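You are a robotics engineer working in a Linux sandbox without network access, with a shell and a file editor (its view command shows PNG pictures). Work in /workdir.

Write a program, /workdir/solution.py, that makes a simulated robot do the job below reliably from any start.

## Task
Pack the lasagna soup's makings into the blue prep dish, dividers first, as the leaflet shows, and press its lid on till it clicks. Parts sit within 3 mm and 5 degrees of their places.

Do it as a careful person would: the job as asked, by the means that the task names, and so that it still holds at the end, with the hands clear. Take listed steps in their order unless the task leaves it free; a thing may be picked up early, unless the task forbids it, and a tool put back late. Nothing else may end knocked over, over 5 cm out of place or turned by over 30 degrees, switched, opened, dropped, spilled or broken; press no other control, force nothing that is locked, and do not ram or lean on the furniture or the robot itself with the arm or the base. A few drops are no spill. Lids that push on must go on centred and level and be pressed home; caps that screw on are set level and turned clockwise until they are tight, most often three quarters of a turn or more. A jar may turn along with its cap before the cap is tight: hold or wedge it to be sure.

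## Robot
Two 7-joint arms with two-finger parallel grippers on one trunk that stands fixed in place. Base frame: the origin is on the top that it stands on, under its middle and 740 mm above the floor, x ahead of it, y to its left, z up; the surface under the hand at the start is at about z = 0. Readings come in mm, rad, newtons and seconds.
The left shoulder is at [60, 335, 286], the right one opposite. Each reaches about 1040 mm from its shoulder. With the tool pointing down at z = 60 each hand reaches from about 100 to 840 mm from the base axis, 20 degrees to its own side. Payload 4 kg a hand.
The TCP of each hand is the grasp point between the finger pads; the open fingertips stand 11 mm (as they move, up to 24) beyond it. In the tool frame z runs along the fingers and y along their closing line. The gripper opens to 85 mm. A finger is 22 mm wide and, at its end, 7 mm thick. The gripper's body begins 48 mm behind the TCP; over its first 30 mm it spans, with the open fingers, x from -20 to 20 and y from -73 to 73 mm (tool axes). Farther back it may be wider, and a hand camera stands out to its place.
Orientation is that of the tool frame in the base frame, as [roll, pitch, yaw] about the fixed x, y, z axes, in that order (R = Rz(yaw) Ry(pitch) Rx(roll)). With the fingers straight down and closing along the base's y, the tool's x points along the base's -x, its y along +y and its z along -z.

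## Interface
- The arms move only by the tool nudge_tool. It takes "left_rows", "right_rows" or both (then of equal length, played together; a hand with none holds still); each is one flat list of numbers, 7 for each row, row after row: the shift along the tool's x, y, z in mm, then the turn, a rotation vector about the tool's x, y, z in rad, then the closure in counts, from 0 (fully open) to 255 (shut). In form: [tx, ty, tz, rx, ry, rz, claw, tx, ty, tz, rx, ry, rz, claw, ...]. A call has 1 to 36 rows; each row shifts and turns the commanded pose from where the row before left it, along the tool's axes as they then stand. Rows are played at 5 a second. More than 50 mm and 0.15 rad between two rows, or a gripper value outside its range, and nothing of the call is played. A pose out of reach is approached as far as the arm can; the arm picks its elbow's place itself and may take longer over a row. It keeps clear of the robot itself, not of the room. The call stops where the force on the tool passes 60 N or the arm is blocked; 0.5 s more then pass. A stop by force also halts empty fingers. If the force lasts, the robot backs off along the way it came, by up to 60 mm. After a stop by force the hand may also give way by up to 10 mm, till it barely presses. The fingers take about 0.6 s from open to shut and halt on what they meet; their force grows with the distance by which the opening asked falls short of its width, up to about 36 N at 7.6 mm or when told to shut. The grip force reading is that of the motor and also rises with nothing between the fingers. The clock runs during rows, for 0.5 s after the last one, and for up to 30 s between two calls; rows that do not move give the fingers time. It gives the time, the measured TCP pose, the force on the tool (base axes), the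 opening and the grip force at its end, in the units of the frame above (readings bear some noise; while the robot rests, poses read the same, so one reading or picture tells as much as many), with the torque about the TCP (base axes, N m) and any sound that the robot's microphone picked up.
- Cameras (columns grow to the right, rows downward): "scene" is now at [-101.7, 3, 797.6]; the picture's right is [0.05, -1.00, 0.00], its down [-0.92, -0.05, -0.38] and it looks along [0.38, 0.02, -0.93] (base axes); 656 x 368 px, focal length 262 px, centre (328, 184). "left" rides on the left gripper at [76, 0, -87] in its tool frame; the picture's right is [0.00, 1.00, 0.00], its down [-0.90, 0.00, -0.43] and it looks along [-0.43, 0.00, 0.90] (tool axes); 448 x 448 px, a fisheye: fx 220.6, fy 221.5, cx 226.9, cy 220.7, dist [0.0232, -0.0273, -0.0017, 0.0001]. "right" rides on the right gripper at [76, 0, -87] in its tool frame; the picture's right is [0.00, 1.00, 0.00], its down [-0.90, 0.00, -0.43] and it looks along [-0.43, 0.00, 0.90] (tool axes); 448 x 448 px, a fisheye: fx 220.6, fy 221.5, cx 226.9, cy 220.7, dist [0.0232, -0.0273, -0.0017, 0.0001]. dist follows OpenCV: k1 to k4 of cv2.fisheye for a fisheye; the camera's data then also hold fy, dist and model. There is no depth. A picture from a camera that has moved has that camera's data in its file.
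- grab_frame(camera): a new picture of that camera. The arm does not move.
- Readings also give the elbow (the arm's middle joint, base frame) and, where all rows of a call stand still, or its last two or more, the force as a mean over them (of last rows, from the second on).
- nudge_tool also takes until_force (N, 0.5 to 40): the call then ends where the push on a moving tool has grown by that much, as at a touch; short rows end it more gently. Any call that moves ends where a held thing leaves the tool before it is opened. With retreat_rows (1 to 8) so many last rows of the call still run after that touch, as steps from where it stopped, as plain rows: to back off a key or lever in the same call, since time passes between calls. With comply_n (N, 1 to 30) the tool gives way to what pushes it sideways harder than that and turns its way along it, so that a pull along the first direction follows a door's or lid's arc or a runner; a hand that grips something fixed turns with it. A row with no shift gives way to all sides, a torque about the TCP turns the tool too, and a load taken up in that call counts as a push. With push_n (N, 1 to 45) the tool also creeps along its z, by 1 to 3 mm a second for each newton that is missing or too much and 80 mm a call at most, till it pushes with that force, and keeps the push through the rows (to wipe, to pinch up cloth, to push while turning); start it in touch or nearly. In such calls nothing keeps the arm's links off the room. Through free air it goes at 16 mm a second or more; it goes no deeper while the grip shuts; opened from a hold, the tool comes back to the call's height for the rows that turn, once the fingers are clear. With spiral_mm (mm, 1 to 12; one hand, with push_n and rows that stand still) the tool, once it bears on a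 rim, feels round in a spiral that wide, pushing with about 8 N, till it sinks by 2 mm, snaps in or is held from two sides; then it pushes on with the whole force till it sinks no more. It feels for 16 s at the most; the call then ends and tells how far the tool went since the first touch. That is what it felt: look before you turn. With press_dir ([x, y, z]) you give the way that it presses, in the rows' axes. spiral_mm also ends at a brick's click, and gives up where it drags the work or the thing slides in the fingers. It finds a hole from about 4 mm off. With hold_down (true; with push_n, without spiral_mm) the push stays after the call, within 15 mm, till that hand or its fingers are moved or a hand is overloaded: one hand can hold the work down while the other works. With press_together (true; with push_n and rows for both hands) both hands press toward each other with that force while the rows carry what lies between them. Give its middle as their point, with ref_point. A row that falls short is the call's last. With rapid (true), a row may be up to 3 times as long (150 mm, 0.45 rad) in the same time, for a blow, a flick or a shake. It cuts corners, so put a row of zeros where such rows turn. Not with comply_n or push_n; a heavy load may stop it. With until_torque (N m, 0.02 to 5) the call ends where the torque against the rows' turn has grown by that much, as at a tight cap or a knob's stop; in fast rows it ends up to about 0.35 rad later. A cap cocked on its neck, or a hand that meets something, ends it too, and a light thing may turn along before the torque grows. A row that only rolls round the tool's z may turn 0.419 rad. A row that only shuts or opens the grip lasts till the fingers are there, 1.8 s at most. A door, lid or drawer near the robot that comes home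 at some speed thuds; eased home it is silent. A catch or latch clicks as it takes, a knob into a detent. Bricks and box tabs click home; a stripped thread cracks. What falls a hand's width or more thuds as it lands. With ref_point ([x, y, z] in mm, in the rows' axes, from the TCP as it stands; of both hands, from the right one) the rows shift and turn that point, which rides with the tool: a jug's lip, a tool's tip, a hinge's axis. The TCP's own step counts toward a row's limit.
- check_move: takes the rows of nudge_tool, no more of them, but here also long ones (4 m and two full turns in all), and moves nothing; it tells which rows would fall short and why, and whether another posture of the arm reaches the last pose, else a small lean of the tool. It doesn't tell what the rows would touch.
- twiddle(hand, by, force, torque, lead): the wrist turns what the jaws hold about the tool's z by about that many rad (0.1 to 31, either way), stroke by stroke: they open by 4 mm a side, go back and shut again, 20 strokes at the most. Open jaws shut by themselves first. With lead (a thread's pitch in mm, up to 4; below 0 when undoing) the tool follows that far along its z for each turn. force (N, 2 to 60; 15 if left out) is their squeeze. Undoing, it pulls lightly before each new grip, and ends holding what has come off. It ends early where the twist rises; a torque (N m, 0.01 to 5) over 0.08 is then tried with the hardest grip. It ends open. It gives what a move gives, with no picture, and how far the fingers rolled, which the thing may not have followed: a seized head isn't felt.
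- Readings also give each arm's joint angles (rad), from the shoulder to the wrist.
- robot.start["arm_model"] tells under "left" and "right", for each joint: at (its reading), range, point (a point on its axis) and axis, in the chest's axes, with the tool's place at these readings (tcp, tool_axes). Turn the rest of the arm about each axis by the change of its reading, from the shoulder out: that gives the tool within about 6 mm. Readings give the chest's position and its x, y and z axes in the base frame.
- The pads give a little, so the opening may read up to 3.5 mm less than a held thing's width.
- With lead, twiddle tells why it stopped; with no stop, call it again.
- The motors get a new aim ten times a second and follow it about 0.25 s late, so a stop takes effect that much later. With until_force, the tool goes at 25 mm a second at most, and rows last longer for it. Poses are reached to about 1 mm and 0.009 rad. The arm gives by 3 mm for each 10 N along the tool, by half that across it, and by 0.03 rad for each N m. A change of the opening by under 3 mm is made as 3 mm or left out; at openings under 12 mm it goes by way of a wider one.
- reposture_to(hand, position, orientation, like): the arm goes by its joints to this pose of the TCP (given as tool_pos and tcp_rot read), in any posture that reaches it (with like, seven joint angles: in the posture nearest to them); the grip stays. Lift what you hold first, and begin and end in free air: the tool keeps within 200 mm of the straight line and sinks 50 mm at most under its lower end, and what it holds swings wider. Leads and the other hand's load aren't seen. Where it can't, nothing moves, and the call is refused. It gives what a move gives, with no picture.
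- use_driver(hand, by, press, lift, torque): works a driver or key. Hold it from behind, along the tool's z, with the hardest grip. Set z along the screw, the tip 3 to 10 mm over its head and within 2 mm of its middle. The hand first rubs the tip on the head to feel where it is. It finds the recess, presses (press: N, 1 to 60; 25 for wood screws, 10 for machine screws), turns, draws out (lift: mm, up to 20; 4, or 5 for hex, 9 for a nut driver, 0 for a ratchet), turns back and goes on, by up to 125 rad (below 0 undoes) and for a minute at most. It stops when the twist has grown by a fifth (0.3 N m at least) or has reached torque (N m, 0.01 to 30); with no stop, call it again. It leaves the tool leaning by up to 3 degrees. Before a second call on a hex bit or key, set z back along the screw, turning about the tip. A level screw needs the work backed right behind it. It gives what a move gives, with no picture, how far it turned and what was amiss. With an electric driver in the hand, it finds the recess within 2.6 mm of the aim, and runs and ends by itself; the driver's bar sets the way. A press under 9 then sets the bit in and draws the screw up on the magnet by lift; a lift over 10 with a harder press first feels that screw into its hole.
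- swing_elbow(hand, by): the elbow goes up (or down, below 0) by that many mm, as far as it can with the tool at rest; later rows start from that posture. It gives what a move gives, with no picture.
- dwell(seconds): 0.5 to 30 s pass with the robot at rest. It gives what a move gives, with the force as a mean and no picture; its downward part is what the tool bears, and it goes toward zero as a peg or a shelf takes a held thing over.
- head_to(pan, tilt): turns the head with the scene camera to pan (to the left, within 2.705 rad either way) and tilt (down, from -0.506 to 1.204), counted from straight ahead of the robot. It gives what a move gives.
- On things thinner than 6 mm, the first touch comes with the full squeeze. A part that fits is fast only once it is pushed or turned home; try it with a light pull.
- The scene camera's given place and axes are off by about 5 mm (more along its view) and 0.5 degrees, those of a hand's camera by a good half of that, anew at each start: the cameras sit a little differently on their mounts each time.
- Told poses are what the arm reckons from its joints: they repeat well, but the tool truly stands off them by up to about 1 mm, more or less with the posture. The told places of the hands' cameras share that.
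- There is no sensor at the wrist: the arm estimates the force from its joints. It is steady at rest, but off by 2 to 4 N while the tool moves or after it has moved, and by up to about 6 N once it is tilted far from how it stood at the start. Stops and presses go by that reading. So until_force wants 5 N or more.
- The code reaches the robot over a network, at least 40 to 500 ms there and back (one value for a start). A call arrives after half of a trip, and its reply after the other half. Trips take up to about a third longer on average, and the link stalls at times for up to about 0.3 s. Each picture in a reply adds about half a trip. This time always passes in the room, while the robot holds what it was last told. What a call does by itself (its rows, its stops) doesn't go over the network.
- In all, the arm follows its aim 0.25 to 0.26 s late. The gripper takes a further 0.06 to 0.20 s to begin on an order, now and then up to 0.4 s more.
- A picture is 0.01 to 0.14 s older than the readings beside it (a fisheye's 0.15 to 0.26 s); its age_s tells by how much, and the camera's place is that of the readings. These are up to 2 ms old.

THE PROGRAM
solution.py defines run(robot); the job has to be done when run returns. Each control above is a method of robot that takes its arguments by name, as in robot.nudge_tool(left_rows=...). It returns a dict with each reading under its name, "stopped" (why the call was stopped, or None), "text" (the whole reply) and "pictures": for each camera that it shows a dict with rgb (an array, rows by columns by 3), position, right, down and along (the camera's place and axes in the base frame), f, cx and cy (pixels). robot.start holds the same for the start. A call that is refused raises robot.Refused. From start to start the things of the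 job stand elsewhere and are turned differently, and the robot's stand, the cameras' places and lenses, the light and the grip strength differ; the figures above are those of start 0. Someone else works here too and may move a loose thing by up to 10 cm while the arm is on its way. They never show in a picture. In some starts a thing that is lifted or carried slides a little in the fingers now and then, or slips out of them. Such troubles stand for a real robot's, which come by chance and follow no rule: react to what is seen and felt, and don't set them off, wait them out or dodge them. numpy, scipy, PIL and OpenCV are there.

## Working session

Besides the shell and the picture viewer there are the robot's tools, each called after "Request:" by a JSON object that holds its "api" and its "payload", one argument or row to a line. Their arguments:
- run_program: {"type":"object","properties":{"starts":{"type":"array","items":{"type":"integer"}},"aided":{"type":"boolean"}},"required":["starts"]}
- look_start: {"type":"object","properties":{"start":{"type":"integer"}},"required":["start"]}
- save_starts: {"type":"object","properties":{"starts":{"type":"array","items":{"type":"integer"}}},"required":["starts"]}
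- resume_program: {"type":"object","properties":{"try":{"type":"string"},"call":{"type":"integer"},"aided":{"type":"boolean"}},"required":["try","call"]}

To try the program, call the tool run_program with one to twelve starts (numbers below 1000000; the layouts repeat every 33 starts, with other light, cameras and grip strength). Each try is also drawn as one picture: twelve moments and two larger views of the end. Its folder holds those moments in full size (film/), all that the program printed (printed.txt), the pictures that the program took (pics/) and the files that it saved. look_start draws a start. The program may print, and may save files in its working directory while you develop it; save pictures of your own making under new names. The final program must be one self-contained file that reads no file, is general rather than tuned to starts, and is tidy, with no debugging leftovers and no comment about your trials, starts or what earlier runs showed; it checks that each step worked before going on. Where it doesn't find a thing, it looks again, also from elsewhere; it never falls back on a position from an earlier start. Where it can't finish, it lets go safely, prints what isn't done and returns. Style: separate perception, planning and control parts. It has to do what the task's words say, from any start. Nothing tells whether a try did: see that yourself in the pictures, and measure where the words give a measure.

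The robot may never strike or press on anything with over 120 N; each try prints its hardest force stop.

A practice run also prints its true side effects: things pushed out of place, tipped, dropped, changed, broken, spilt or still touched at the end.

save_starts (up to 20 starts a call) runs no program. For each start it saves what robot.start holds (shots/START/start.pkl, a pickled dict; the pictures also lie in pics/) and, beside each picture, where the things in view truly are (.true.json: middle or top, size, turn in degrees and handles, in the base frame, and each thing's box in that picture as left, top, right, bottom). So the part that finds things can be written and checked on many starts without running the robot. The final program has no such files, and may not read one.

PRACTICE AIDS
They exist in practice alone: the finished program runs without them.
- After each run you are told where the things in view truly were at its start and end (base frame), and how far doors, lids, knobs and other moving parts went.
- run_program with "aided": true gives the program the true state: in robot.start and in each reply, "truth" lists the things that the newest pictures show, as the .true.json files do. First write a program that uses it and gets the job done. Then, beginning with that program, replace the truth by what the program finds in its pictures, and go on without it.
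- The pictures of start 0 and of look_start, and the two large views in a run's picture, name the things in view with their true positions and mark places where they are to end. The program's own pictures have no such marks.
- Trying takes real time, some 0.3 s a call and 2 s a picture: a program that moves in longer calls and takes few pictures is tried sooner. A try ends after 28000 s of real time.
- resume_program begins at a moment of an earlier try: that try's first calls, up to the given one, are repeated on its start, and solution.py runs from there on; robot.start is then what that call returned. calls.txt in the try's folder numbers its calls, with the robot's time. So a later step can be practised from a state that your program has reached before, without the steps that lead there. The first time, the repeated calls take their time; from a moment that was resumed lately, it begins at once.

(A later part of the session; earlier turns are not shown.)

```bash
cd /workdir; cat src/e_arm* src/f_plan*
```

```text
# ======================================================================================================
# Planning: the arms' kinematics
# ======================================================================================================

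HANDS = ("left", "right")
TOOL_DOWN = np.diag([-1.0, 1.0, -1.0, 1.0])
WRIST = 309.5  # from the TCP back to the wrist's middle
OPEN = 85.0
TRUNK = [Rod((0, 0, 0), (5, 0, 130), 52), Rod((-10, 0, 130), (-105, 0, 760), 35), Rod((-115, -40, 805), (-115, 40, 805), 60)]


def other(hand):
    return HANDS[hand == "left"]


def tool_pose(position, yaw=0.0, pitch=0.0, roll=0.0):
    """The tool pointing down and closing across `yaw`, its camera towards -x; it leans to -x by pitch, -y by roll."""
    return pose_of(position, Z * yaw) @ pose_of(rotvec=X * roll) @ pose_of(rotvec=-Y * pitch) @ TOOL_DOWN


def turns(axis, angles):
    """Rotation matrices about one axis, for many angles."""
    cross = np.cross(np.eye(3), axis)
    return np.eye(3) + np.sin(angles)[:, None, None] * cross + (1 - np.cos(angles))[:, None, None] * (cross @ cross)


class Arm:
    """Forward and inverse kinematics of one arm, for many postures at a time."""

    def __init__(self, model, chest):
        self.at, self.limits = np.array(model["at"]), np.array(model["range"])
        self.points = moved(chest, model["point"])
        self.axes = unit(np.array(model["axis"]) @ chest[:3, :3].T)
        self.tool = chest @ pose_of(model["tcp"], rotvec_of(np.array(model["tool_axes"]).T))
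        self.shoulder = self.points[1]
        self.pedestal = Rod(self.points[0] * [1, 1, 0], self.shoulder, 52)

    def forward(self, postures):
        """The tool's poses, and each joint's point and axis."""
        postures = np.atleast_2d(postures)
        turn, shift = np.tile(np.eye(3), (len(postures), 1, 1)), np.zeros((len(postures), 3))
        points, axes = [], []
        for point, axis, angles in zip(self.points, self.axes, (postures - self.at).T):
            points.append(turn @ point + shift)
            axes.append(turn @ axis)
            turn = turn @ turns(axis, angles)
            shift = points[-1] - turn @ point
        tools = np.tile(np.eye(4), (len(postures), 1, 1))
        tools[:, :3, :3], tools[:, :3, 3] = turn @ self.tool[:3, :3], turn @ self.tool[:3, 3] + shift
        return tools, np.stack(points, 1), np.stack(axes, 1)

    def refine(self, postures, targets, rounds=8):
        """Move the postures to the target poses, leaving the upper arm's twist as it is. Tells which arrived."""
        postures = np.array(postures, float)
        for _ in range(rounds):
            tools, points, axes = self.forward(postures)
            twist = Rotation.from_matrix(targets[:, :3, :3] @ tools[:, :3, :3].transpose(0, 2, 1)).as_rotvec()
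            miss = np.hstack([(targets - tools)[:, :3, 3] / 300, twist])
            jac = np.concatenate([np.cross(axes, tools[:, None, :3, 3] - points) / 300, axes], 2)
            jac[:, 2] = 0
            step = (jac @ np.linalg.solve(jac.transpose(0, 2, 1) @ jac + 1e-4 * np.eye(6), miss[..., None]))[..., 0]
            postures += step / np.maximum(np.abs(step).max(1, keepdims=True) / 0.6, 1)
        return postures, np.linalg.norm(miss, axis=1) < 3e-3

    def solve(self, targets, twists):
        """Postures with the elbow up, for target poses and twists of the upper arm. Tells which are usable."""
        postures = np.tile([0.0, 0.6, 0.0, 1.5, 0.0, 1.04, 0.0], (len(targets), 1))
        postures[:, 2] = twists
        _, points, _ = self.forward(postures)
        have, want = points[:, 5] - self.shoulder, targets[:, :3, 3] - WRIST * targets[:, :3, 2] - self.shoulder
        postures[:, 0] = wrap(np.arctan2(want[:, 1], want[:, 0]) - np.arctan2(have[:, 1], have[:, 0])) * self.axes[0, 2]
        tools, _, axes = self.forward(postures)
        now, then = tools[:, :3, 1], targets[:, :3, 1]
        postures[:, 6] = np.arctan2((np.cross(now, then) * axes[:, 6]).sum(1), (now * then).sum(1))
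        postures, arrived = self.refine(postures, targets, 12)
        postures = wrap(postures)
        return postures, arrived & (self.play(postures) > 0)

    def play(self, postures):
        """How far the postures stay from the nearest end of a joint."""
        return np.minimum(postures - self.limits[:, 0], self.limits[:, 1] - postures).min(-1)


def fingertip(gap):
    """How far the fingertips stand beyond the TCP at an opening."""
    return np.sqrt(57.5 ** 2 - (gap / 2 - 5.5) ** 2) - 33


def hand_balls(gap):
    """Balls (x, y, z, radius) in the tool frame that cover the gripper and its camera."""
    side, tip = gap / 2, fingertip(gap)
    half = [(x, side + 4.5, tip - 5, 6) for x in (-5, 5)] \
        + [(x, side + 6.5, tip - back, 7.5) for x in (-4, 4) for back in (16, 29)] \
        + [(0, side + 12, tip - 56, 20), (0, 50, -62, 24), (55, 26, -152, 27)]
    middle = [(0, 0, -72, 38), (0, 0, -115, 46), (80, 0, -100, 26), (52, 0, -120, 22), (-38, 0, -100, 24)]
    return np.vstack([half, np.array(half) * [1, -1, 1, 1], middle])


def links(joints):
    """The upper arm, the forearm and the wrist as (from, to, radius), given the joints' points."""
    return [(joints[..., a, :], joints[..., b, :], radius) for a, b, radius in ((1, 3, 58), (3, 5, 52), (5, 6, 48))]

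# ======================================================================================================
# Planning: grips, postures and routes
# ======================================================================================================

CARRY = 135.0  # the TCP's height between things
PARKED = np.array([0.2, -0.2, 0.0, 0.65, 0.0, 1.3])  # the hand stands high over its own side
TWISTS = np.array([0.0, -0.35, 0.35, -0.8, 0.8, -1.2, 1.2])
SLOPE_DRIFT = 6.0  # per rad of slope, how far the underside of a thing moves on as it comes to lie flat
PITCHES = (0.0, -0.15, 0.15, -0.3, 0.3, -0.45, 0.45, -0.6, 0.6)


@dataclass(frozen=True)
class Handling:
    """How a shape is taken: always across its y, from above."""
    width: float  # between the pads
    opening: float  # on the way down to it
    squeeze: float  # the opening asked while it is held
    tips: float  # the fingertips' height over its underside
    offsets: tuple = (0.0,)  # where along its x it may be taken
    lowest_tips: float = 0.0  # in the dish the fingertips must stay this high, for want of room beside it
    pitches: tuple = PITCHES  # how far the tool may lean along it
    slope: float = 0.0  # it is let go with one end lower by this angle


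HANDLING = {
    "long": Handling(4, 30, 0, 26, (0, -25, 50, -50)),
    "short": Handling(4, 30, 0, 28, (-30, 30, -42, 42)),
    "sausage": Handling(25, 39, 21, 17.3, lowest_tips=RIM + 1, pitches=(0.0,), slope=0.1),
    "noodles": Handling(50, 68, 44, 16, (0, -20, 20), lowest_tips=RIM - 4.5),
    "onion": Handling(54.5, 72, 50, 32),
    "spinach": Handling(54.5, 72, 50, 32),
    "lid": Handling(KNOB, 56, 0, LID_TOP + 3)}


@dataclass
class Plan:
    """One way to bring a part into the dish. `grip` is the tool's pose in the part's frame."""
    hand: str
    grip: np.ndarray
    source: np.ndarray  # the part's pose, turned as the grip needs it
    place: np.ndarray  # its pose in the dish, turned likewise
    over_source: np.ndarray  # the arm's postures at carrying height
    over_place: np.ndarray


def grips_for(part):
    """Tool poses in the part's frame, and how awkward each is."""
    handling, grips, costs = HANDLING[part.shape], [], []
    flips = (0.0, np.pi) if part.period == FULL_TURN else (0.0,)
    for offset, pitch, flip in itertools.product(handling.offsets, handling.pitches, flips):
        tips = handling.tips + (11 * abs(np.sin(pitch)) if part.shape == "lid" else 0)
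        grips.append(tool_pose((offset, 0, tips), flip, pitch) @ pose_of(-Z * fingertip(handling.width)))
        costs.append(abs(offset) / 60 + 6 * abs(pitch) + (0.4 if pitch else 0))
    return np.array(grips), np.array(costs)


def release_pose(part, goal, grip):
    """Where the tool lets a part go: with the part on its place, or as near over it as the fingers get."""
    handling = HANDLING[part.shape]
    tool = goal @ pose_of(-X * SLOPE_DRIFT * handling.slope, -Y * handling.slope) @ grip
    lean = abs(tool[2, 0])
    lowest_tips = DIVIDER_TOP - 4 if part.period == ROUND and lean > 0.1 else handling.lowest_tips
    tips = (tool @ [0, 0, fingertip(handling.width), 1])[2] - 11 * lean
    return shifted(tool, Z * max(lowest_tips - tips, 0))


def ready_pose(part, target, grip):
    """The tool straight over `target`, with the part just clear of the dish's rim."""
    underside = moved(target @ inverse(grip), part.solids[0].points)[:, 2].min()
    return shifted(target, Z * (RIM + 7 - underside))


def load_balls(part, grip):
    """Balls in the tool frame along the edges of a held part."""
    length, width, height = part.size
    xs, ys = (np.linspace(-side / 2, side / 2, int(side // 40) + 2) for side in (length, width))
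    points = moved(inverse(grip), box_points(xs, ys, (4, height - 4)))
    return np.column_stack([points, np.full(len(points), 4.0)])


class Planner:
    """Finds postures and routes that keep clear of the robot, the table and all that is known to stand on it."""

    def __init__(self, arms, kit, posture_of):
        self.arms, self.kit, self.posture_of = arms, kit, posture_of

    def parked(self, hand):
        return np.append(PARKED, np.clip(self.posture_of(hand)[6], -2.6, 2.6))

    def clearance(self, hand, postures, balls, idle=None, ignore=()):
        """For each posture, the room left around the arm and `balls`; `idle` is the other arm's posture."""
        arm = self.arms[hand]
        tools, joints, _ = arm.forward(postures)
        spots = [(a + s * (b - a), r) for a, b, r in links(joints) for s in (0.25, 0.5, 0.75, 1.0)]
        centres = np.concatenate([np.stack([c for c, _ in spots], 1),
                                  balls[:, :3] @ tools[:, :3, :3].transpose(0, 2, 1) + tools[:, None, :3, 3]], 1)
        radii = np.concatenate([[r for _, r in spots], balls[:, 3]])
        room = centres[..., 2] + 4

        idle_tool, idle_joints, _ = self.arms[other(hand)].forward(self.posture_of(other(hand)) if idle is None else idle)
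        rods = [Rod(*link) for link in links(idle_joints[0])] + [Rod(idle_joints[0, 6], idle_tool[0, :3, 3], 100)]
        for rod in (*rods, self.arms[other(hand)].pedestal, *TRUNK):
            room = np.minimum(room, rod.gaps(centres) - 6)
        room[:, 4:] = np.minimum(room[:, 4:], arm.pedestal.gaps(centres[:, 4:]) - 6)

        for thing in self.kit.known(ignore):
            near = np.linalg.norm(centres - thing.pose[:3, 3], axis=-1) < np.linalg.norm(thing.size) + 130
            for body in thing.bodies():
                room[near] = np.minimum(room[near], body.gaps(centres[near]) - (12 if thing is self.kit.leaflet else 0))
        if self.kit.leaflet.pose is not None:  # a wall may stand right behind it
            room[:, 3:] = np.minimum(room[:, 3:], 115 - moved(inverse(self.kit.leaflet.pose), centres[:, 3:])[..., 1])
        return (room - radii).min(1)

    def postures_for(self, hand, poses, balls, ignore=(), heights=None):
        """Postures over each pose (poses by twists) from which the tool can go straight down to it, and their costs."""
        arm, lows = self.arms[hand], np.repeat(poses, len(TWISTS), 0)
        highs = lows.copy()
        highs[:, 2, 3] = np.maximum(CARRY, lows[:, 2, 3]) if heights is None else heights
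        high, usable = arm.solve(highs, np.tile(TWISTS, len(poses)))
        costs = np.full(len(lows), np.inf)
        if usable.any():
            low, arrived = arm.refine(high[usable], lows[usable])
            room, play = np.inf, np.inf
            for postures in (high[usable], (high[usable] + low) / 2, low):
                room = np.minimum(room, self.clearance(hand, postures, balls, self.parked(other(hand)), ignore))
                play = np.minimum(play, np.minimum(arm.play(postures), postures[:, 3] - 0.2))
            cost = 0.6 * np.abs(low[:, 2]) + 8 * np.maximum(0.22 - play, 0) + 0.1 * np.maximum(20 - room, 0)
            costs[usable] = np.where(arrived & (room > -1) & (play > 0.05), cost, np.inf)
        return high.reshape(len(poses), -1, 7), costs.reshape(len(poses), -1)

    def effort(self, hand, postures):
        """The cost of bringing an arm to postures, and the other one out of its way."""
        return 0.15 * (np.abs(postures - self.posture_of(hand)).max(-1)
                       + np.abs(self.parked(other(hand)) - self.posture_of(other(hand))).max())

    def stands(self, poses, costs=0.0, hands=HANDS, balls=None):
        """Yield (hand, index of the pose, posture) to bring a hand to any of the poses, the best first."""
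        options = []
        for hand in hands:
            postures, cost = self.postures_for(hand, poses, hand_balls(OPEN) if balls is None else balls,
                                               heights=np.repeat(poses[:, 2, 3], len(TWISTS)))
            cost = cost + self.effort(hand, postures) + np.reshape(costs, (-1, 1))
            options += [(cost[i, k], hand, i, postures[i, k]) for i, k in enumerate(cost.argmin(1))]
        for cost, *option in sorted(options, key=lambda option: option[0]):
            if np.isfinite(cost):
                yield option

    def plans(self, part):
        """Yield ways to bring a part from where it lies to its place, the best first."""
        handling, (grips, awkward) = HANDLING[part.shape], grips_for(part)
        places = [part.place @ flat_pose(0, 0, 0, a) for a in np.arange(0, 6, part.period or HALF_TURN)]
        sources = [part.pose @ flat_pose(0, 0, 0, a) for a in np.arange(0, 6, part.period or np.pi / 6)]
        picks = np.array([source @ grip for grip in grips for source in sources])
        puts = np.array([release_pose(part, self.kit.dish.pose @ place, grip) for grip in grips for place in places])
        in_dish = [thing for thing in self.kit.things if thing.packed or thing in (self.kit.dish, part)]
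        options = []
        for hand in HANDS:
            first, first_cost = self.postures_for(hand, picks, hand_balls(handling.opening), [part])
            last, last_cost = self.postures_for(hand, puts, hand_balls(handling.width + 4), in_dish)
            first, last = (q.reshape(len(grips), -1, 7) for q in (first, last))
            costs = awkward[:, None, None] + last_cost.reshape(len(grips), 1, -1) \
                + (first_cost.reshape(len(grips), -1) + self.effort(hand, first))[:, :, None] \
                + 0.15 * np.abs(first[:, :, None] - last[:, None]).max(-1)
            for g, s in itertools.product(range(len(grips)), range(len(sources))):
                table = costs[g, s * len(TWISTS):(s + 1) * len(TWISTS)]
                i, k = np.unravel_index(table.argmin(), table.shape)
                options.append((table[i, k], Plan(hand, grips[g], sources[s], places[k // len(TWISTS)],
                                                  first[g, s * len(TWISTS) + i], last[g, k])))
        for cost, plan in sorted(options, key=lambda option: option[0]):
            if np.isfinite(cost):
                yield plan

    def routes(self, hand, goal, balls, ignore=()):
        """Yield lists of postures that lead the arm to `goal` with room to spare, the shortest first."""
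        arm, start = self.arms[hand], self.posture_of(hand)
        needed = min(15.0, self.clearance(hand, np.array([start, goal]), balls, ignore=ignore).min() - 2)
        lifts = [np.array([0, -up, 0, fold, 0, up - fold, 0]) for up, fold in
                 ((0.12, 0), (0.25, 0), (0.3, 0.25), (0.45, 0), (0.5, 0.4), (0.7, 0.3), (0.35, -0.35), (0.6, -0.6))]
        ways = [[], [np.append(start[:6], goal[6])], [np.append(goal[:6], start[6])]]
        for lift in lifts:
            ways += [[(start + goal) / 2 + lift], [start + lift], [goal + lift], [start + lift, goal + lift]]
        ways = [np.array([start, *way, goal]) for way in ways]
        for way in sorted(ways, key=lambda way: np.abs(np.diff(way, axis=0)).max(1).sum() + 0.3 * len(way)):
            path = np.vstack([np.linspace(a, b, int(np.abs(b - a).max() / 0.04) + 2) for a, b in zip(way, way[1:])])
            if arm.play(way[1:]).min() > 0.03 and self.clearance(hand, path, balls, ignore=ignore).min() >= needed:
                yield [stop for a, b in zip(way, way[1:]) for stop in self.legs(arm, a, b)]

    def legs(self, arm, start, end):
        """Split a joint move into legs on which the tool strays little from the straight line."""
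        tcp = arm.forward(np.linspace(start, end, 12))[0][:, :3, 3]
        if segment_gaps(tcp, tcp, tcp[0], tcp[-1]).max() < 130 and tcp[:, 2].min() > min(tcp[0, 2], tcp[-1, 2]) - 30:
            return [end]
        return self.legs(arm, start, (start + end) / 2) + self.legs(arm, (start + end) / 2, end)
```

```bash
cd /workdir; cat src/g_control* src/h_job*
```

```text
# ======================================================================================================
# Control
# ======================================================================================================

TOUCH = 10.0  # newtons


class Setback(Exception):
    """A step did not work out, but another try may."""


class Unfinished(Exception):
    """The job cannot go on."""


class Body:
    """Drives the robot and keeps its latest readings."""

    def __init__(self, robot):
        self.robot, self.readings, self.heard = robot, robot.start, []
        chest = pose_of(robot.start["chest position"], rotvec_of(np.array(robot.start["chest axes"]).T))
        self.arms = {hand: Arm(robot.start["arm_model"][hand], chest) for hand in HANDS}
        self.aim = {hand: self.tool(hand) for hand in HANDS}
        self.opening = {hand: min(self.gap(hand), OPEN) for hand in HANDS}

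    def tool(self, hand):
        turn = Rotation.from_euler("xyz", self.readings[f"{hand}_tcp_rot"]).as_rotvec()
        return pose_of(self.readings[f"{hand}_tool_pos"], turn)

    def posture(self, hand):
        return np.array(self.readings[f"{hand}_joint angles"])

    def gap(self, hand):
        return self.readings[f"{hand}_finger_gap"]

    def picture(self, camera):
        return self.robot.grab_frame(camera=camera)["pictures"][camera]

    def note(self, readings):
        """Keep a call's readings; tells whether the call ran to its end."""
        self.readings = readings
        if readings.get("heard"):
            self.heard.append(str(readings["heard"]))
        return not readings["stopped"] and not any("out of reach" in key for key in readings)

    def turn_head(self, pan, tilt):
        self.note(self.robot.head_to(pan=pan, tilt=tilt))

    def rows(self, hand, target, step):
        """Rows along the straight line from the commanded pose to the target, and one to come to rest."""
        start, claw = self.aim[hand], 255 - 3 * self.opening[hand]
        shift, turn = (target - start)[:3, 3], rotvec_of(inverse(start) @ target)
        count = int(np.clip(np.ceil(max(np.linalg.norm(shift) / step, np.linalg.norm(turn) / 0.1)), 1, 35))
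        rows = [[*(start[:3, :3] @ rotation(turn * k / count)).T @ shift / count, *turn / count, claw]
                for k in range(count)] + [[0, 0, 0, 0, 0, 0, claw]]
        return {f"{hand}_rows": [float(value) for row in rows for value in row]}

    def can_reach(self, hand, target):
        return not any("fall short" in key for key in self.robot.check_move(**self.rows(hand, target, 10)))

    def line(self, hand, target, step=20.0, **options):
        """Move the tool straight to a pose; tells whether it got there."""
        done = self.note(self.robot.nudge_tool(**self.rows(hand, target, step), **options))
        distance, angle = apart(self.tool(hand), target)
        pressed = np.linalg.norm(self.readings[f"{hand}_contact_force"]) > 6
        self.aim[hand] = target if done and (pressed or distance < 1.6 and angle < 0.015) else self.tool(hand)
        return done

    def feel(self, hand, target, force=TOUCH):
        """Move towards a pose till something is touched. The force is only estimated, so a touch has to repeat."""
        last = None
        for _ in range(5):
            if self.line(hand, target, 5.0, until_force=force):
                return True
            if last is not None and apart(self.tool(hand), last)[0] < 2:
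                break
            last = self.tool(hand)
        return False

    def rise(self, hand, height):
        if self.aim[hand][2, 3] < height - 1:
            self.line(hand, at_height(self.aim[hand], height), 14.0)

    def grip(self, hand, opening):
        if opening != self.opening[hand]:
            self.opening[hand] = opening
            self.note(self.robot.nudge_tool(**{f"{hand}_rows": [0, 0, 0, 0, 0, 0, float(255 - 3 * opening)] * 2}))

    def swing(self, hand, posture):
        """Go to a posture by the joints; False where the robot refuses."""
        pose = self.arms[hand].forward(posture)[0][0]
        try:
            done = self.note(self.robot.reposture_to(
                hand=hand, position=pose[:3, 3].tolist(), like=posture.tolist(),
                orientation=Rotation.from_matrix(pose[:3, :3]).as_euler("xyz").tolist()))
        except self.robot.Refused:
            return False
        self.aim[hand] = pose if done else self.tool(hand)
        if not done:
            raise Setback(f"the {hand} arm was stopped on its way")
        return True

    def settle(self):
        self.note(self.robot.dwell(seconds=0.5))

# ======================================================================================================
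# The job
# ======================================================================================================

TRIES = 6
LOOKOUTS = [(330, 230), (330, -230), (150, 400), (150, 60), (200, -400), (520, 400), (520, -400), (560, 0), (720, 100)]
WELL_PLACED = (2.0, np.radians(3.0))


@dataclass
class Load:
    """A part in a hand. `grip` is the tool's pose in the part's frame, `source` where the part was taken."""
    part: Thing
    hand: str
    grip: np.ndarray
    source: np.ndarray


class Job:
    def __init__(self, robot):
        self.kit, self.body = Kit(), Body(robot)
        self.planner = Planner(self.body.arms, self.kit, self.body.posture)
        self.eyes = Eyes(self.body, self.kit, robot.start["pictures"])
        self.load = None

    def do(self):
        self.survey()
        self.insist(self.inspect_dish, self.kit.dish)
        for part in self.kit.parts:
            self.insist(self.pack, part)
        self.insist(self.check_contents, self.kit.dish)
        self.insist(self.close, self.kit.lid)

    def insist(self, step, thing):
        """Repeat a step till it works."""
        for _ in range(TRIES):
            try:
                return step(thing)
            except Setback as setback:
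                print(f"{thing.name}: {setback}")
                self.let_go()
        raise Unfinished(f"too many setbacks with the {thing.name}")

    # ---- Getting about

    def balls(self, hand):
        """Balls that cover a hand and its load, and the things that are then no obstacles."""
        balls = hand_balls(min(self.body.gap(hand), OPEN))
        if self.load is None or self.load.hand != hand:
            return balls, []
        return np.vstack([balls, load_balls(self.load.part, self.load.grip)]), [self.load.part]

    def travel(self, hand, posture):
        """Bring an arm to a posture by the first route that the robot accepts; False where there is none."""
        for refusals in range(4):
            if np.abs(posture - self.body.posture(hand)).max() < 0.01:
                return True
            route = next(itertools.islice(self.planner.routes(hand, posture, *self.balls(hand)), refusals, None), None)
            if route is None:
                break
            if all(self.body.swing(hand, stop) for stop in route):
                return True
        return False

    def park(self, hand):
        parked = self.planner.parked(hand)
        if np.abs(parked - self.body.posture(hand))[[1, 3, 5]].max() > 0.1:
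            self.body.rise(hand, CARRY)
            return self.travel(hand, parked)
        return True

    def bring(self, hand, posture):
        """Bring an arm to a posture, with the other one out of its way."""
        self.park(other(hand))
        return self.travel(hand, posture)

    def hover(self, hand, pose):
        """Bring the tool over a pose, at carrying height."""
        over = at_height(pose, max(CARRY, pose[2, 3]))
        self.body.rise(hand, CARRY)
        distance, angle = apart(over, self.body.aim[hand])
        if distance < 25 and angle < 0.2 and self.body.line(hand, over):
            return
        in_dish = [thing for thing in self.kit.things if thing.packed or thing is self.kit.dish]
        balls, carried = self.balls(hand)
        postures, costs = self.planner.postures_for(hand, pose[None], hand_balls(self.body.gap(hand)), in_dish + carried)
        costs = costs[0] + self.planner.effort(hand, postures[0])
        if not any(self.bring(hand, postures[0, k]) for k in np.argsort(costs)[:3] if np.isfinite(costs[k])):
            raise Setback("no way there")
        self.body.line(hand, over)

    # ---- Looking

    def survey(self):
        for hand in (*HANDS, HANDS[0]):
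            self.park(hand)
        self.body.turn_head(0.0, 1.05)
        self.eyes.search(self.kit.things, [self.eyes.look("scene"), *self.eyes.first_views])
        if self.kit.leaflet.pose is None:
            self.eyes.search([self.kit.leaflet], [self.examine(flat_pose(330, 0), 400)])

    def examine(self, spot, height, turns=np.arange(12) * np.pi / 6, hands=HANDS):
        """A view of a spot from above, by whichever hand gets there most easily."""
        leans = [(turn, lean) for turn in turns for lean in (0.0, -0.3, 0.3, -0.6)]
        poses = np.array([at_height(spot, 0) @ tool_pose((0, 0, 0), *lean) @ pose_of((-45, 0, -height)) for lean in leans])
        costs = [4 * abs(lean) for _, lean in leans]
        for hand, _, posture in itertools.islice(self.planner.stands(poses, costs, hands), 5):
            self.body.rise(hand, CARRY)
            if self.bring(hand, posture):
                self.body.grip(hand, OPEN)
                self.body.settle()
                return self.eyes.look(hand)
        raise Setback("no way to look there")

    def find(self, thing, last=None):
        """Look for a thing: around where it was, then all over the table."""
        spots = [(flat_pose(*spot), 330) for spot in LOOKOUTS]
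        if last is not None:
            spots = [(last, 240)] + sorted(spots, key=lambda spot: apart(spot[0], last)[0])
        for spot, height in spots:
            try:
                view = self.examine(spot, height)
            except Setback:
                continue
            if self.eyes.search([thing], [view]) or self.eyes.search([thing], [view, self.eyes.look("scene")]):
                return
        raise Unfinished(f"the {thing.name} is nowhere to be seen")

    def inspect_dish(self, dish):
        """Measure the dish and learn which way round it stands; gives the view of it."""
        for _ in range(3):
            if dish.pose is None:
                self.find(dish)
            before = dish.pose
            view = self.examine(before, 160, np.arange(4) * np.pi / 2)
            if not self.eyes.follow(dish, view):
                self.find(dish, before)
            elif apart(dish.pose, dish.nearest_alike(before, dish.pose))[0] < 40 and self.eyes.orient(dish, view):
                return view
        raise Setback("it cannot be made out")

    # ---- Taking and putting

    def fetch(self, part):
        """Take a part and lift it; gives the plan that it was taken by."""
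        if part.pose is None:
            self.find(part)
        for _ in range(4):
            plan, before = self.approach(part), part.pose
            view = self.eyes.look(plan.hand)
            if not (self.eyes.follow(part, view) and self.eyes.orient(part, view)):
                self.find(part, before)
                continue
            source = part.nearest_alike(part.pose, plan.source)
            distance, angle = apart(source, plan.source)
            if distance < 20 and angle < 0.2 and self.take(part, plan, source):
                return plan
        raise Setback("it does not stay where it was seen")

    def approach(self, part):
        """Bring a hand over a part, by the best plan that the robot can follow."""
        for plan in itertools.islice(self.planner.plans(part), 14):
            self.body.rise(plan.hand, CARRY)
            if self.bring(plan.hand, plan.over_source):
                self.body.grip(plan.hand, HANDLING[part.shape].width + 5 if part.packed else HANDLING[part.shape].opening)
                if self.body.can_reach(plan.hand, plan.source @ plan.grip):
                    self.body.settle()
                    return plan
        raise Setback("no hand gets to it")

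    def take(self, part, plan, source):
        """Go down to a part, make sure that it is between the fingers, grip and lift it. False if it has moved."""
        body, hand, handling = self.body, plan.hand, HANDLING[part.shape]
        target = source @ plan.grip
        body.line(hand, at_height(target, body.aim[hand][2, 3]))
        arrived = body.feel(hand, target)
        seen = self.eyes.measure(part, self.eyes.look(hand), source) if arrived else None
        if seen is None or apart(seen, source)[0] > 5:
            body.rise(hand, CARRY)
            return False
        part.pose = source = at_height(seen, source[2, 3])
        if apart(source @ plan.grip, body.tool(hand))[0] > 1:
            body.line(hand, source @ plan.grip)
        body.grip(hand, handling.squeeze)
        part.packed = False
        self.load = Load(part, hand, plan.grip, source)
        self.check_grip()
        body.rise(hand, CARRY)
        self.check_grip()
        return True

    def check_grip(self):
        load, handling = self.load, HANDLING[self.load.part.shape]
        if not max(handling.squeeze + 1.5, handling.width - 5) < self.body.gap(load.hand) < handling.width + 4:
            self.load = None
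            self.body.grip(load.hand, min(self.body.gap(load.hand) + 6, OPEN))
            raise Setback("it is not in the fingers")

    def line_up(self, plan):
        """Bring the load just over its place, going by pictures of it and of the dish; gives where to let it go."""
        body, load, dish = self.body, self.load, self.kit.dish
        for _ in range(7):
            body.settle()
            self.check_grip()
            view = self.eyes.look(load.hand)
            grip = self.eyes.measure_grip(load.part, view, load.grip)
            if grip is None:
                raise Setback("it has shifted in the fingers")
            load.grip, before = grip, dish.pose
            if not self.eyes.follow(dish, view, load) and not self.eyes.search([dish], [view, self.eyes.look("scene")]):
                dish.pose = before
                raise Setback("the dish is not to be seen")
            target = release_pose(load.part, dish.pose @ plan.place, grip)
            near = ready_pose(load.part, target, grip)
            distance, angle = apart(near, body.tool(load.hand))
            if distance < 2.0 and angle < 0.015:
                return target
            if apart(at_height(near, 0), at_height(body.tool(load.hand), 0))[0] > 12 or angle > 0.1:
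                self.hover(load.hand, target)
            else:
                body.line(load.hand, at_height(near, body.aim[load.hand][2, 3]))
                if not body.feel(load.hand, near):
                    raise Setback("something is in the way over the dish")
        raise Setback("it does not come to lie over its place")

    def lower(self, plan, beyond):
        """Lower the load to where it is let go, and feel `beyond` that for the dish."""
        body, hand = self.body, self.load.hand
        for _ in range(3):
            target = self.line_up(plan)
            near = at_height(target, body.aim[hand][2, 3])
            body.line(hand, near)
            body.feel(hand, shifted(target, -Z * beyond))
            if body.tool(hand)[2, 3] < target[2, 3] + 3.5:
                return
            print(f"{self.load.part.name}: caught {body.tool(hand)[2, 3] - target[2, 3]:.0f} mm over its place")
            body.rise(hand, CARRY)
        raise Setback("it does not go in")

    def release(self):
        load, self.load = self.load, None
        load.part.pose = self.body.tool(load.hand) @ inverse(load.grip)
        handling = HANDLING[load.part.shape]
        self.body.grip(load.hand, self.body.gap(load.hand) + (4 if handling.width > 10 else 12))
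        self.body.rise(load.hand, CARRY)

    def carry(self, part):
        """Take a part and bring it over the dish."""
        plan = self.fetch(part)
        if not self.travel(plan.hand, plan.over_place):
            self.hover(plan.hand, release_pose(part, self.kit.dish.pose @ plan.place, plan.grip))
        return plan

    def pack(self, part):
        plan = self.carry(part)
        self.lower(plan, 0.0 if HANDLING[part.shape].lowest_tips else 2.0)
        self.release()
        part.pose, part.packed = self.kit.goal(part), True
        self.body.grip(plan.hand, OPEN)
        self.check_place(part, self.eyes.look(plan.hand))

    def misplacement(self, part, view):
        """How far a packed part lies from its place, as a distance and an angle; None if it isn't seen there."""
        if not self.eyes.follow(self.kit.dish, view):
            return None
        seen = self.eyes.measure_in_dish(part, view)
        if seen is None:
            return None
        goal = self.kit.goal(part)
        part.pose = part.nearest_alike(seen, goal)
        return apart(at_height(part.pose, goal[2, 3]), goal)

    def check_place(self, part, view):
        miss = self.misplacement(part, view)
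        print(part.name, "placed", miss and np.round(miss, 2))

    def check_contents(self, dish):
        view = self.inspect_dish(dish)
        for part in self.kit.parts:
            self.check_place(part, view)

    def close(self, lid):
        """Set the lid on and press it till it clicks."""
        body, plan = self.body, self.carry(lid)
        self.lower(plan, 0.0)
        body.heard.clear()
        for force in (34.0, 40.0):
            body.line(plan.hand, shifted(body.aim[plan.hand], -Z * 40), 2.0, until_force=force)
            if body.heard:
                break
        print("heard", body.heard, body.readings[f"{plan.hand}_contact_force"])
        self.release()
        lid.pose, lid.packed = self.kit.goal(lid), True
        body.grip(plan.hand, OPEN)
        self.check_place(lid, self.eyes.look(plan.hand))

    def let_go(self):
        """Put back what is held and bring the hands up."""
        body, load = self.body, self.load
        if load is not None:
            target = load.source @ load.grip
            try:
                self.hover(load.hand, target)
            except Setback:
                target = at_height(body.aim[load.hand], target[2, 3])
            body.feel(load.hand, shifted(target, -Z))
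            self.release()
            load.part.pose = load.source
        for hand in HANDS:
            body.rise(hand, CARRY)

    def withdraw(self):
        self.let_go()
        for hand in HANDS:
            self.body.rise(hand, CARRY + 60)


def run(robot):
    job = Job(robot)
    try:
        job.do()
    except (Unfinished, Setback, robot.Refused) as trouble:
        left = [thing.name for thing in (*job.kit.parts, job.kit.lid) if not thing.packed]
        print(f"Not finished: {trouble}. Not in place: {', '.join(left)}.")
    else:
        print("All is packed and the lid is on.")
    job.withdraw()
```

```bash
cd /workdir; cat dev/data.py dev/mks.sh dev/rec.py dev/fcal.py dev/col.py; ls runs; ls shots/0 shots/0/pics; cat shots/0/pics/*scene*.true.json | head -c 3000
```

```text
import sys,pickle,json,glob; sys.path.insert(0,'/workdir/dev')
import tk
from tk import save,grid,up,rec,getpic
def loadsrc(g,*names):
    for f in names: exec(compile(open(f'/workdir/src/{f}.py').read(),f,'exec'),g)
NAMES={'prep dish':'prep dish','leaflet':'leaflet','long divider':'long divider','short divider':'short divider','first sausage':'browned sausage','second sausage':'browned sausage','noodle bundle':'lasagna noodle bundle','onion tub':'onion tub','spinach tub':'spinach tub','lid':'dish lid','divider holder':'divider holder'}
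def shot(s):
    d=pickle.load(open(f'/workdir/shots/{s}/start.pkl','rb')); T={}
    for f in glob.glob(f'/workdir/shots/{s}/pics/*.true.json'):
        T[[c for c in ('scene','left','right') if c in f.split('/')[-1]][0]]=json.load(open(f))['things']
    return d,T
#!/bin/bash
cd /workdir; cat src/a_geometry.py src/b_things.py src/c_camera.py dev/stub.py src/e_arm.py src/f_plan.py src/g_control.py src/h_job.py dev/rec.py > solution.py

# ---------------- development recorder
import pickle,time,traceback
np.set_printoptions(precision=2,suppress=True,linewidth=170)
NAMES={'prep dish':'prep dish','leaflet':'leaflet','long divider':'long divider','short divider':'short divider','first sausage':'browned sausage','second sausage':'browned sausage','noodle bundle':'lasagna noodle bundle','onion tub':'onion tub','spinach tub':'spinach tub','lid':'dish lid'}
class Rec:
    def __init__(s,robot): s._r=robot; s.start=robot.start; s.Refused=robot.Refused; s.calls=[]; s.events=[]; s.truth=robot.start.get('truth',[]); s.pics=[]; s.all={}; s.job=None
    def __getattr__(s,n):
        f=getattr(s._r,n)
        def g(**kw):
            try: r=f(**kw)
            except s.Refused as e: print('   refused',n,str(e)[:100]); s.calls.append((n,kw,{'refused':str(e)})); raise
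            if 'truth' in r: s.truth=r['truth']
            s.calls.append((n,kw,{k:v for k,v in r.items() if k not in('pictures','text')}))
            if r.get('heard'): print('   heard',r['heard'],'call',len(s.calls))
            for k in r:
                if 'out of reach' in k or 'fall short' in k: print('  ',k,str(r[k])[:160])
            if n=='grab_frame':
                p=dict(r['pictures'][kw['camera']]); p['png']=cv2.imencode('.png',p.pop('rgb'))[1]
                J=s.job
                s.pics.append(dict(camera=kw['camera'],pic=p,truth=r.get('truth'),call=len(s.calls),readings={k:v for k,v in J.body.readings.items() if k not in('pictures','text','truth','arm_model')},
                    kit={t.name:(None if t.pose is None else t.pose.copy(),t.packed) for t in J.kit.things},load=None if J.load is None else (J.load.part.name,J.load.hand,J.load.grip.copy())))
            return r
        return g
    def dump(s):
        pickle.dump(dict(start=s.start,calls=s.calls,pics=s.pics,events=s.events),open('rec.pkl','wb'))
def true_poses(truth,thing):
    return [(flat_pose(t['centre'][0],t['centre'][1],t['centre'][2]-thing.size[2]/2,np.radians(t['yaw'])),t) for t in truth or [] if t['name']==NAMES[thing.name]]
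_run=run
_init=Job.__init__
def run(robot):
    global REC
    REC=Rec(robot)
    def init(self,r): REC.job=self; _init(self,r)
    Job.__init__=init
    t0=time.process_time()
    try: _run(REC)
    except Exception: traceback.print_exc(); print(traceback.format_exc()[-900:])
    finally:
        print('cpu',round(time.process_time()-t0),'pics',len(REC.pics)); REC.dump()
import sys,pickle
exec(open('../src/a_geometry.py').read()); exec(open('../src/c_camera.py').read())
from tk import load,pic,save,up,grid
np.set_printoptions(precision=3,suppress=True,linewidth=170)
def dark(c): return -np.log(c.mean(-1)+8)
def tip(g): return 11+np.sqrt(57.5**2-(37-(85-g)/2)**2)-44
class F:
    def __init__(s,g=85.1):
        h=g/2; t=tip(g); s.lines=[]
        for sg in (1,-1):
            for a,b in (((11,h+1.2,t-34),(11,h+1.2,t-3)),((11,h+7.5,t-12),(11,h+7.5,t-34)),((9,h,t),(-8,h,t)),((-11,h,t-4),(-11,h,t-33)),((11,h+6.5,t-37.5),(11,h+2.5,t-37.5))):
                a=np.array(a)*[1,sg,1]; b=np.array(b)*[1,sg,1]
                s.lines.append((a,b) if sg>0 else (b,a))
        P=[resample(np.array(l),1.0,False) for l in s.lines]
        s.pts=np.vstack([p[0] for p in P]); s.d=np.vstack([p[1] for p in P]); s.id=np.concatenate([[i]*len(p[0]) for i,p in enumerate(P)])
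    def edges(s,view,pose,reach,blockers):
        return find_edges(view,pose,s.pts,s.d,dark,0.12,reach),1.
mount0=np.eye(4); a=0.445; mount0[:3,:3]=np.column_stack([[0,1,0],[-np.cos(a),0,-np.sin(a)],[-np.sin(a),0,np.cos(a)]]); mount0[:3,3]=[76.4,0,-87.5]
f0=F()
def cal(p):
    v=View('x',p); v.told=mount0
    f=fit_outlines([(v,f0,lambda p:(np.eye(4),pose_of(p[:3],p[3:])),())],np.zeros(6),[2,2,2,.003,.003,.003],(14,10,6,3,2,2))
    return v,f
if __name__=='__main__':
    out=[];A=[];RES=[]
    for s in range(33):
        d=pickle.load(open(f'../shots/{s}/start.pkl','rb'))
        for h in ('left','right'):
            v,f=cal(d['pictures'][h]); A.append([*f.params,f.support[0]])
            v.mount=pose_of(f.params[:3],f.params[3:]); e,_=f0.edges(v,np.eye(4),2,())
            m=((v.project(e.points)-e.found)*e.normals).sum(1); m[e.weights==0]=np.nan; RES.append(m)
            if s<2:
                im=up(255*(v.rgb/255)**.6,8).clip(0,255).astype(np.uint8).copy()
                for a,b,w in zip(v.project(e.points),e.found,e.weights):
                    cv2.circle(im,tuple(np.int32((a+.5)*8-.5)),2,(255,0,0),-1)
                    if w>0: cv2.circle(im,tuple(np.int32((b+.5)*8-.5)),2,(0,255,0),-1)
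                out.append(im[240*8:335*8,105*8:165*8])
    A=np.array(A); print(A[:10]); print(A[::2].mean(0),A[1::2].mean(0),A.std(0),f.spread); RES=np.array(RES)
    for i in range(10): print(i,np.nanmedian(RES[:,f0.id==i],0).round(1))
    save('a',grid(out,4))
    L=load('006_start0')
    for n,r in L[:16]: v,f=cal(pic(r)); print(n,f.params,f.support)
    print(pickle.load(open('cal006.pkl','rb')))
from data import *
loadsrc(globals(),'a_geometry','b_things','c_camera')
np.set_printoptions(precision=2,suppress=True,linewidth=170)
S={'dish':('prep dish',box_points(np.linspace(-60,60,5),np.linspace(-30,30,4),[-10])),'short':('short divider',box_points([-60,-50,50,60,30,-30],[0],[14,18])),'long':('long divider',box_points([-80,-60,60,80,-30],[0],[16,20])),
 'wood':('divider holder',box_points([-30,0,30],[-8,0,8],[10])),'saus':('browned sausage',box_points([-35,-20,0,20,35],[-4,4],[6])),'yellow':('lasagna noodle bundle',box_points([-45,-30,30,45],[-12,0,12],[12])),'red':('lasagna noodle bundle',box_points([-4,4],[-12,0,12],[13])),
 'onion':('onion tub',box_points([-12,-4,4,12],[-12,-4,4,12],[14])),'green':('spinach tub',box_points([-12,-4,4,12],[-12,-4,4,12],[14])),'knob':('dish lid',box_points([-6,0,6],[-6,0,6],[15])),'lidplate':('dish lid',box_points([-70,70],[-50,50],[-6])),'plate':('oblong plate',box_points([-62,62],[-30,0,30],[0]))}
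out={k:{'scene':[],'hand':[]} for k in S}; W=[]
def feat(c): l=np.log(c+6); return np.stack([l[...,0]-l[...,1],l[...,1]-l[...,2],l.mean(-1)],-1)
for s in range(33):
    d,T=shot(s)
    for cam,p in d['pictures'].items():
        v=View(cam,p); g=box_points(np.arange(60,650,20),np.arange(-550,550,20),[0]); g=g[v.sees(g)]
        f=feat(v.colours(v.project(g))); f=f[f[:,2]>np.log(50)]; w=np.median(f,0); W.append(w)
        for k,(n,pts) in S.items():
            for t in T[cam]:
                if t['name']==n:
                    P=moved(flat_pose(*t['centre'],np.radians(t['yaw'])),pts); uv=v.project(P)
                    if v.sees(P).all() and (cam=='scene' or uv[:,1].max()<240): out[k]['scene' if cam=='scene' else 'hand'].append(np.median(feat(v.colours(uv)),0)-w)
print('white',np.percentile(W,[0,10,50,90,100],axis=0).T)
for k in S:
    for c in out[k]:
        a=np.array(out[k][c])
        if len(a): print(k,c,len(a),*np.percentile(a,[3,20,50,80,97],axis=0).T)
003_start0
004_start0
005_start12
006_start0
007_start0
008_start0
009_start17
010_start30
011_start17
012_start17
013_start17
014_start17
015_start17
016_start17
017_start0
018_start0
018_start8
019_start0
020_start0
021_start0
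022_start132
022_start33
022_start66
022_start99
023_start66
023_start8
023_start99
024_start100
024_start101
024_start102
024_start103
024_start104
024_start105
shots/0:
pics
start.pkl

shots/0/pics:
000_left.json
000_left.png
000_left.true.json
000_right.json
000_right.png
000_right.true.json
000_scene.json
000_scene.png
000_scene.true.json
{"time_s": 0.0, "things": [{"name": "prep dish", "centre": [432.0, -75.0, 29.0], "size": [220.0, 160.0, 58.0], "yaw": -76.0, "tilt": 0, "foot_top_z": [0.0, 58.0], "box": [325, 97, 399, 154]}, {"name": "long divider", "centre": [186.0, -227.0, 30.0], "size": [209.0, 4.0, 48.0], "yaw": -100.0, "tilt": 0, "foot_top_z": [6.0, 54.0], "box": [375, 185, 447, 205]}, {"name": "short divider", "centre": [138.0, -219.0, 30.0], "size": [149.0, 4.0, 48.0], "yaw": -100.0, "tilt": 0, "foot_top_z": [6.0, 54.0], "box": [382, 201, 436, 217]}, {"name": "browned sausage", "centre": [441.0, 355.0, 19.0], "size": [109.0, 29.0, 28.0], "yaw": -52.0, "tilt": 0, "foot_top_z": [5.0, 33.0], "box": [224, 110, 253, 129]}, {"name": "browned sausage", "centre": [482.0, 384.0, 19.0], "size": [109.0, 29.0, 28.0], "yaw": -57.0, "tilt": 0, "foot_top_z": [5.0, 33.0], "box": [218, 101, 247, 119]}, {"name": "lasagna noodle bundle", "centre": [269.0, 196.0, 13.0], "size": [114.0, 50.0, 26.0], "yaw": -39.0, "tilt": 0, "foot_top_z": [0.0, 26.0], "box": [259, 149, 295, 184]}, {"name": "onion tub", "centre": [205.0, 11.0, 21.0], "size": [55.0, 55.0, 42.0], "yaw": 68.0, "tilt": 0, "foot_top_z": [0.0, 42.0], "box": [324, 176, 342, 195]}, {"name": "spinach tub", "centre": [500.0, 192.0, 21.0], "size": [55.0, 55.0, 42.0], "yaw": 180.0, "tilt": 0, "foot_top_z": [0.0, 42.0], "box": [278, 98, 293, 117]}, {"name": "dish lid", "centre": [501.0, -392.0, 17.0], "size": [229.0, 169.0, 33.0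], "yaw": -34.0, "tilt": 0, "foot_top_z": [0.0, 33.0], "box": [412, 85, 484, 152]}, {"name": "leaflet", "centre": [700.0, 17.0, 133.0], "size": [420.0, 193.0, 265.0], "yaw": -94.0, "tilt": 0, "foot_top_z": [0.0, 265.0], "box": [278, 0, 410, 96]}, {"name": "oblong plate", "centre": [461.0, 370.0, 6.0], "size": [170.0, 130.0, 12.0], "yaw": -55.0, "tilt": 0, "foot_top_z": [0.0, 12.0], "box": [209, 96, 263, 138]}, {"name": "divider holder", "centre": [162.0, -223.0, 10.0], "size": [100.0, 84.0, 20.0], "yaw": -100.0, "tilt": 0, "foot_top_z": [0.0, 20.0], "box": [389, 188, 425, 221]}]}
```

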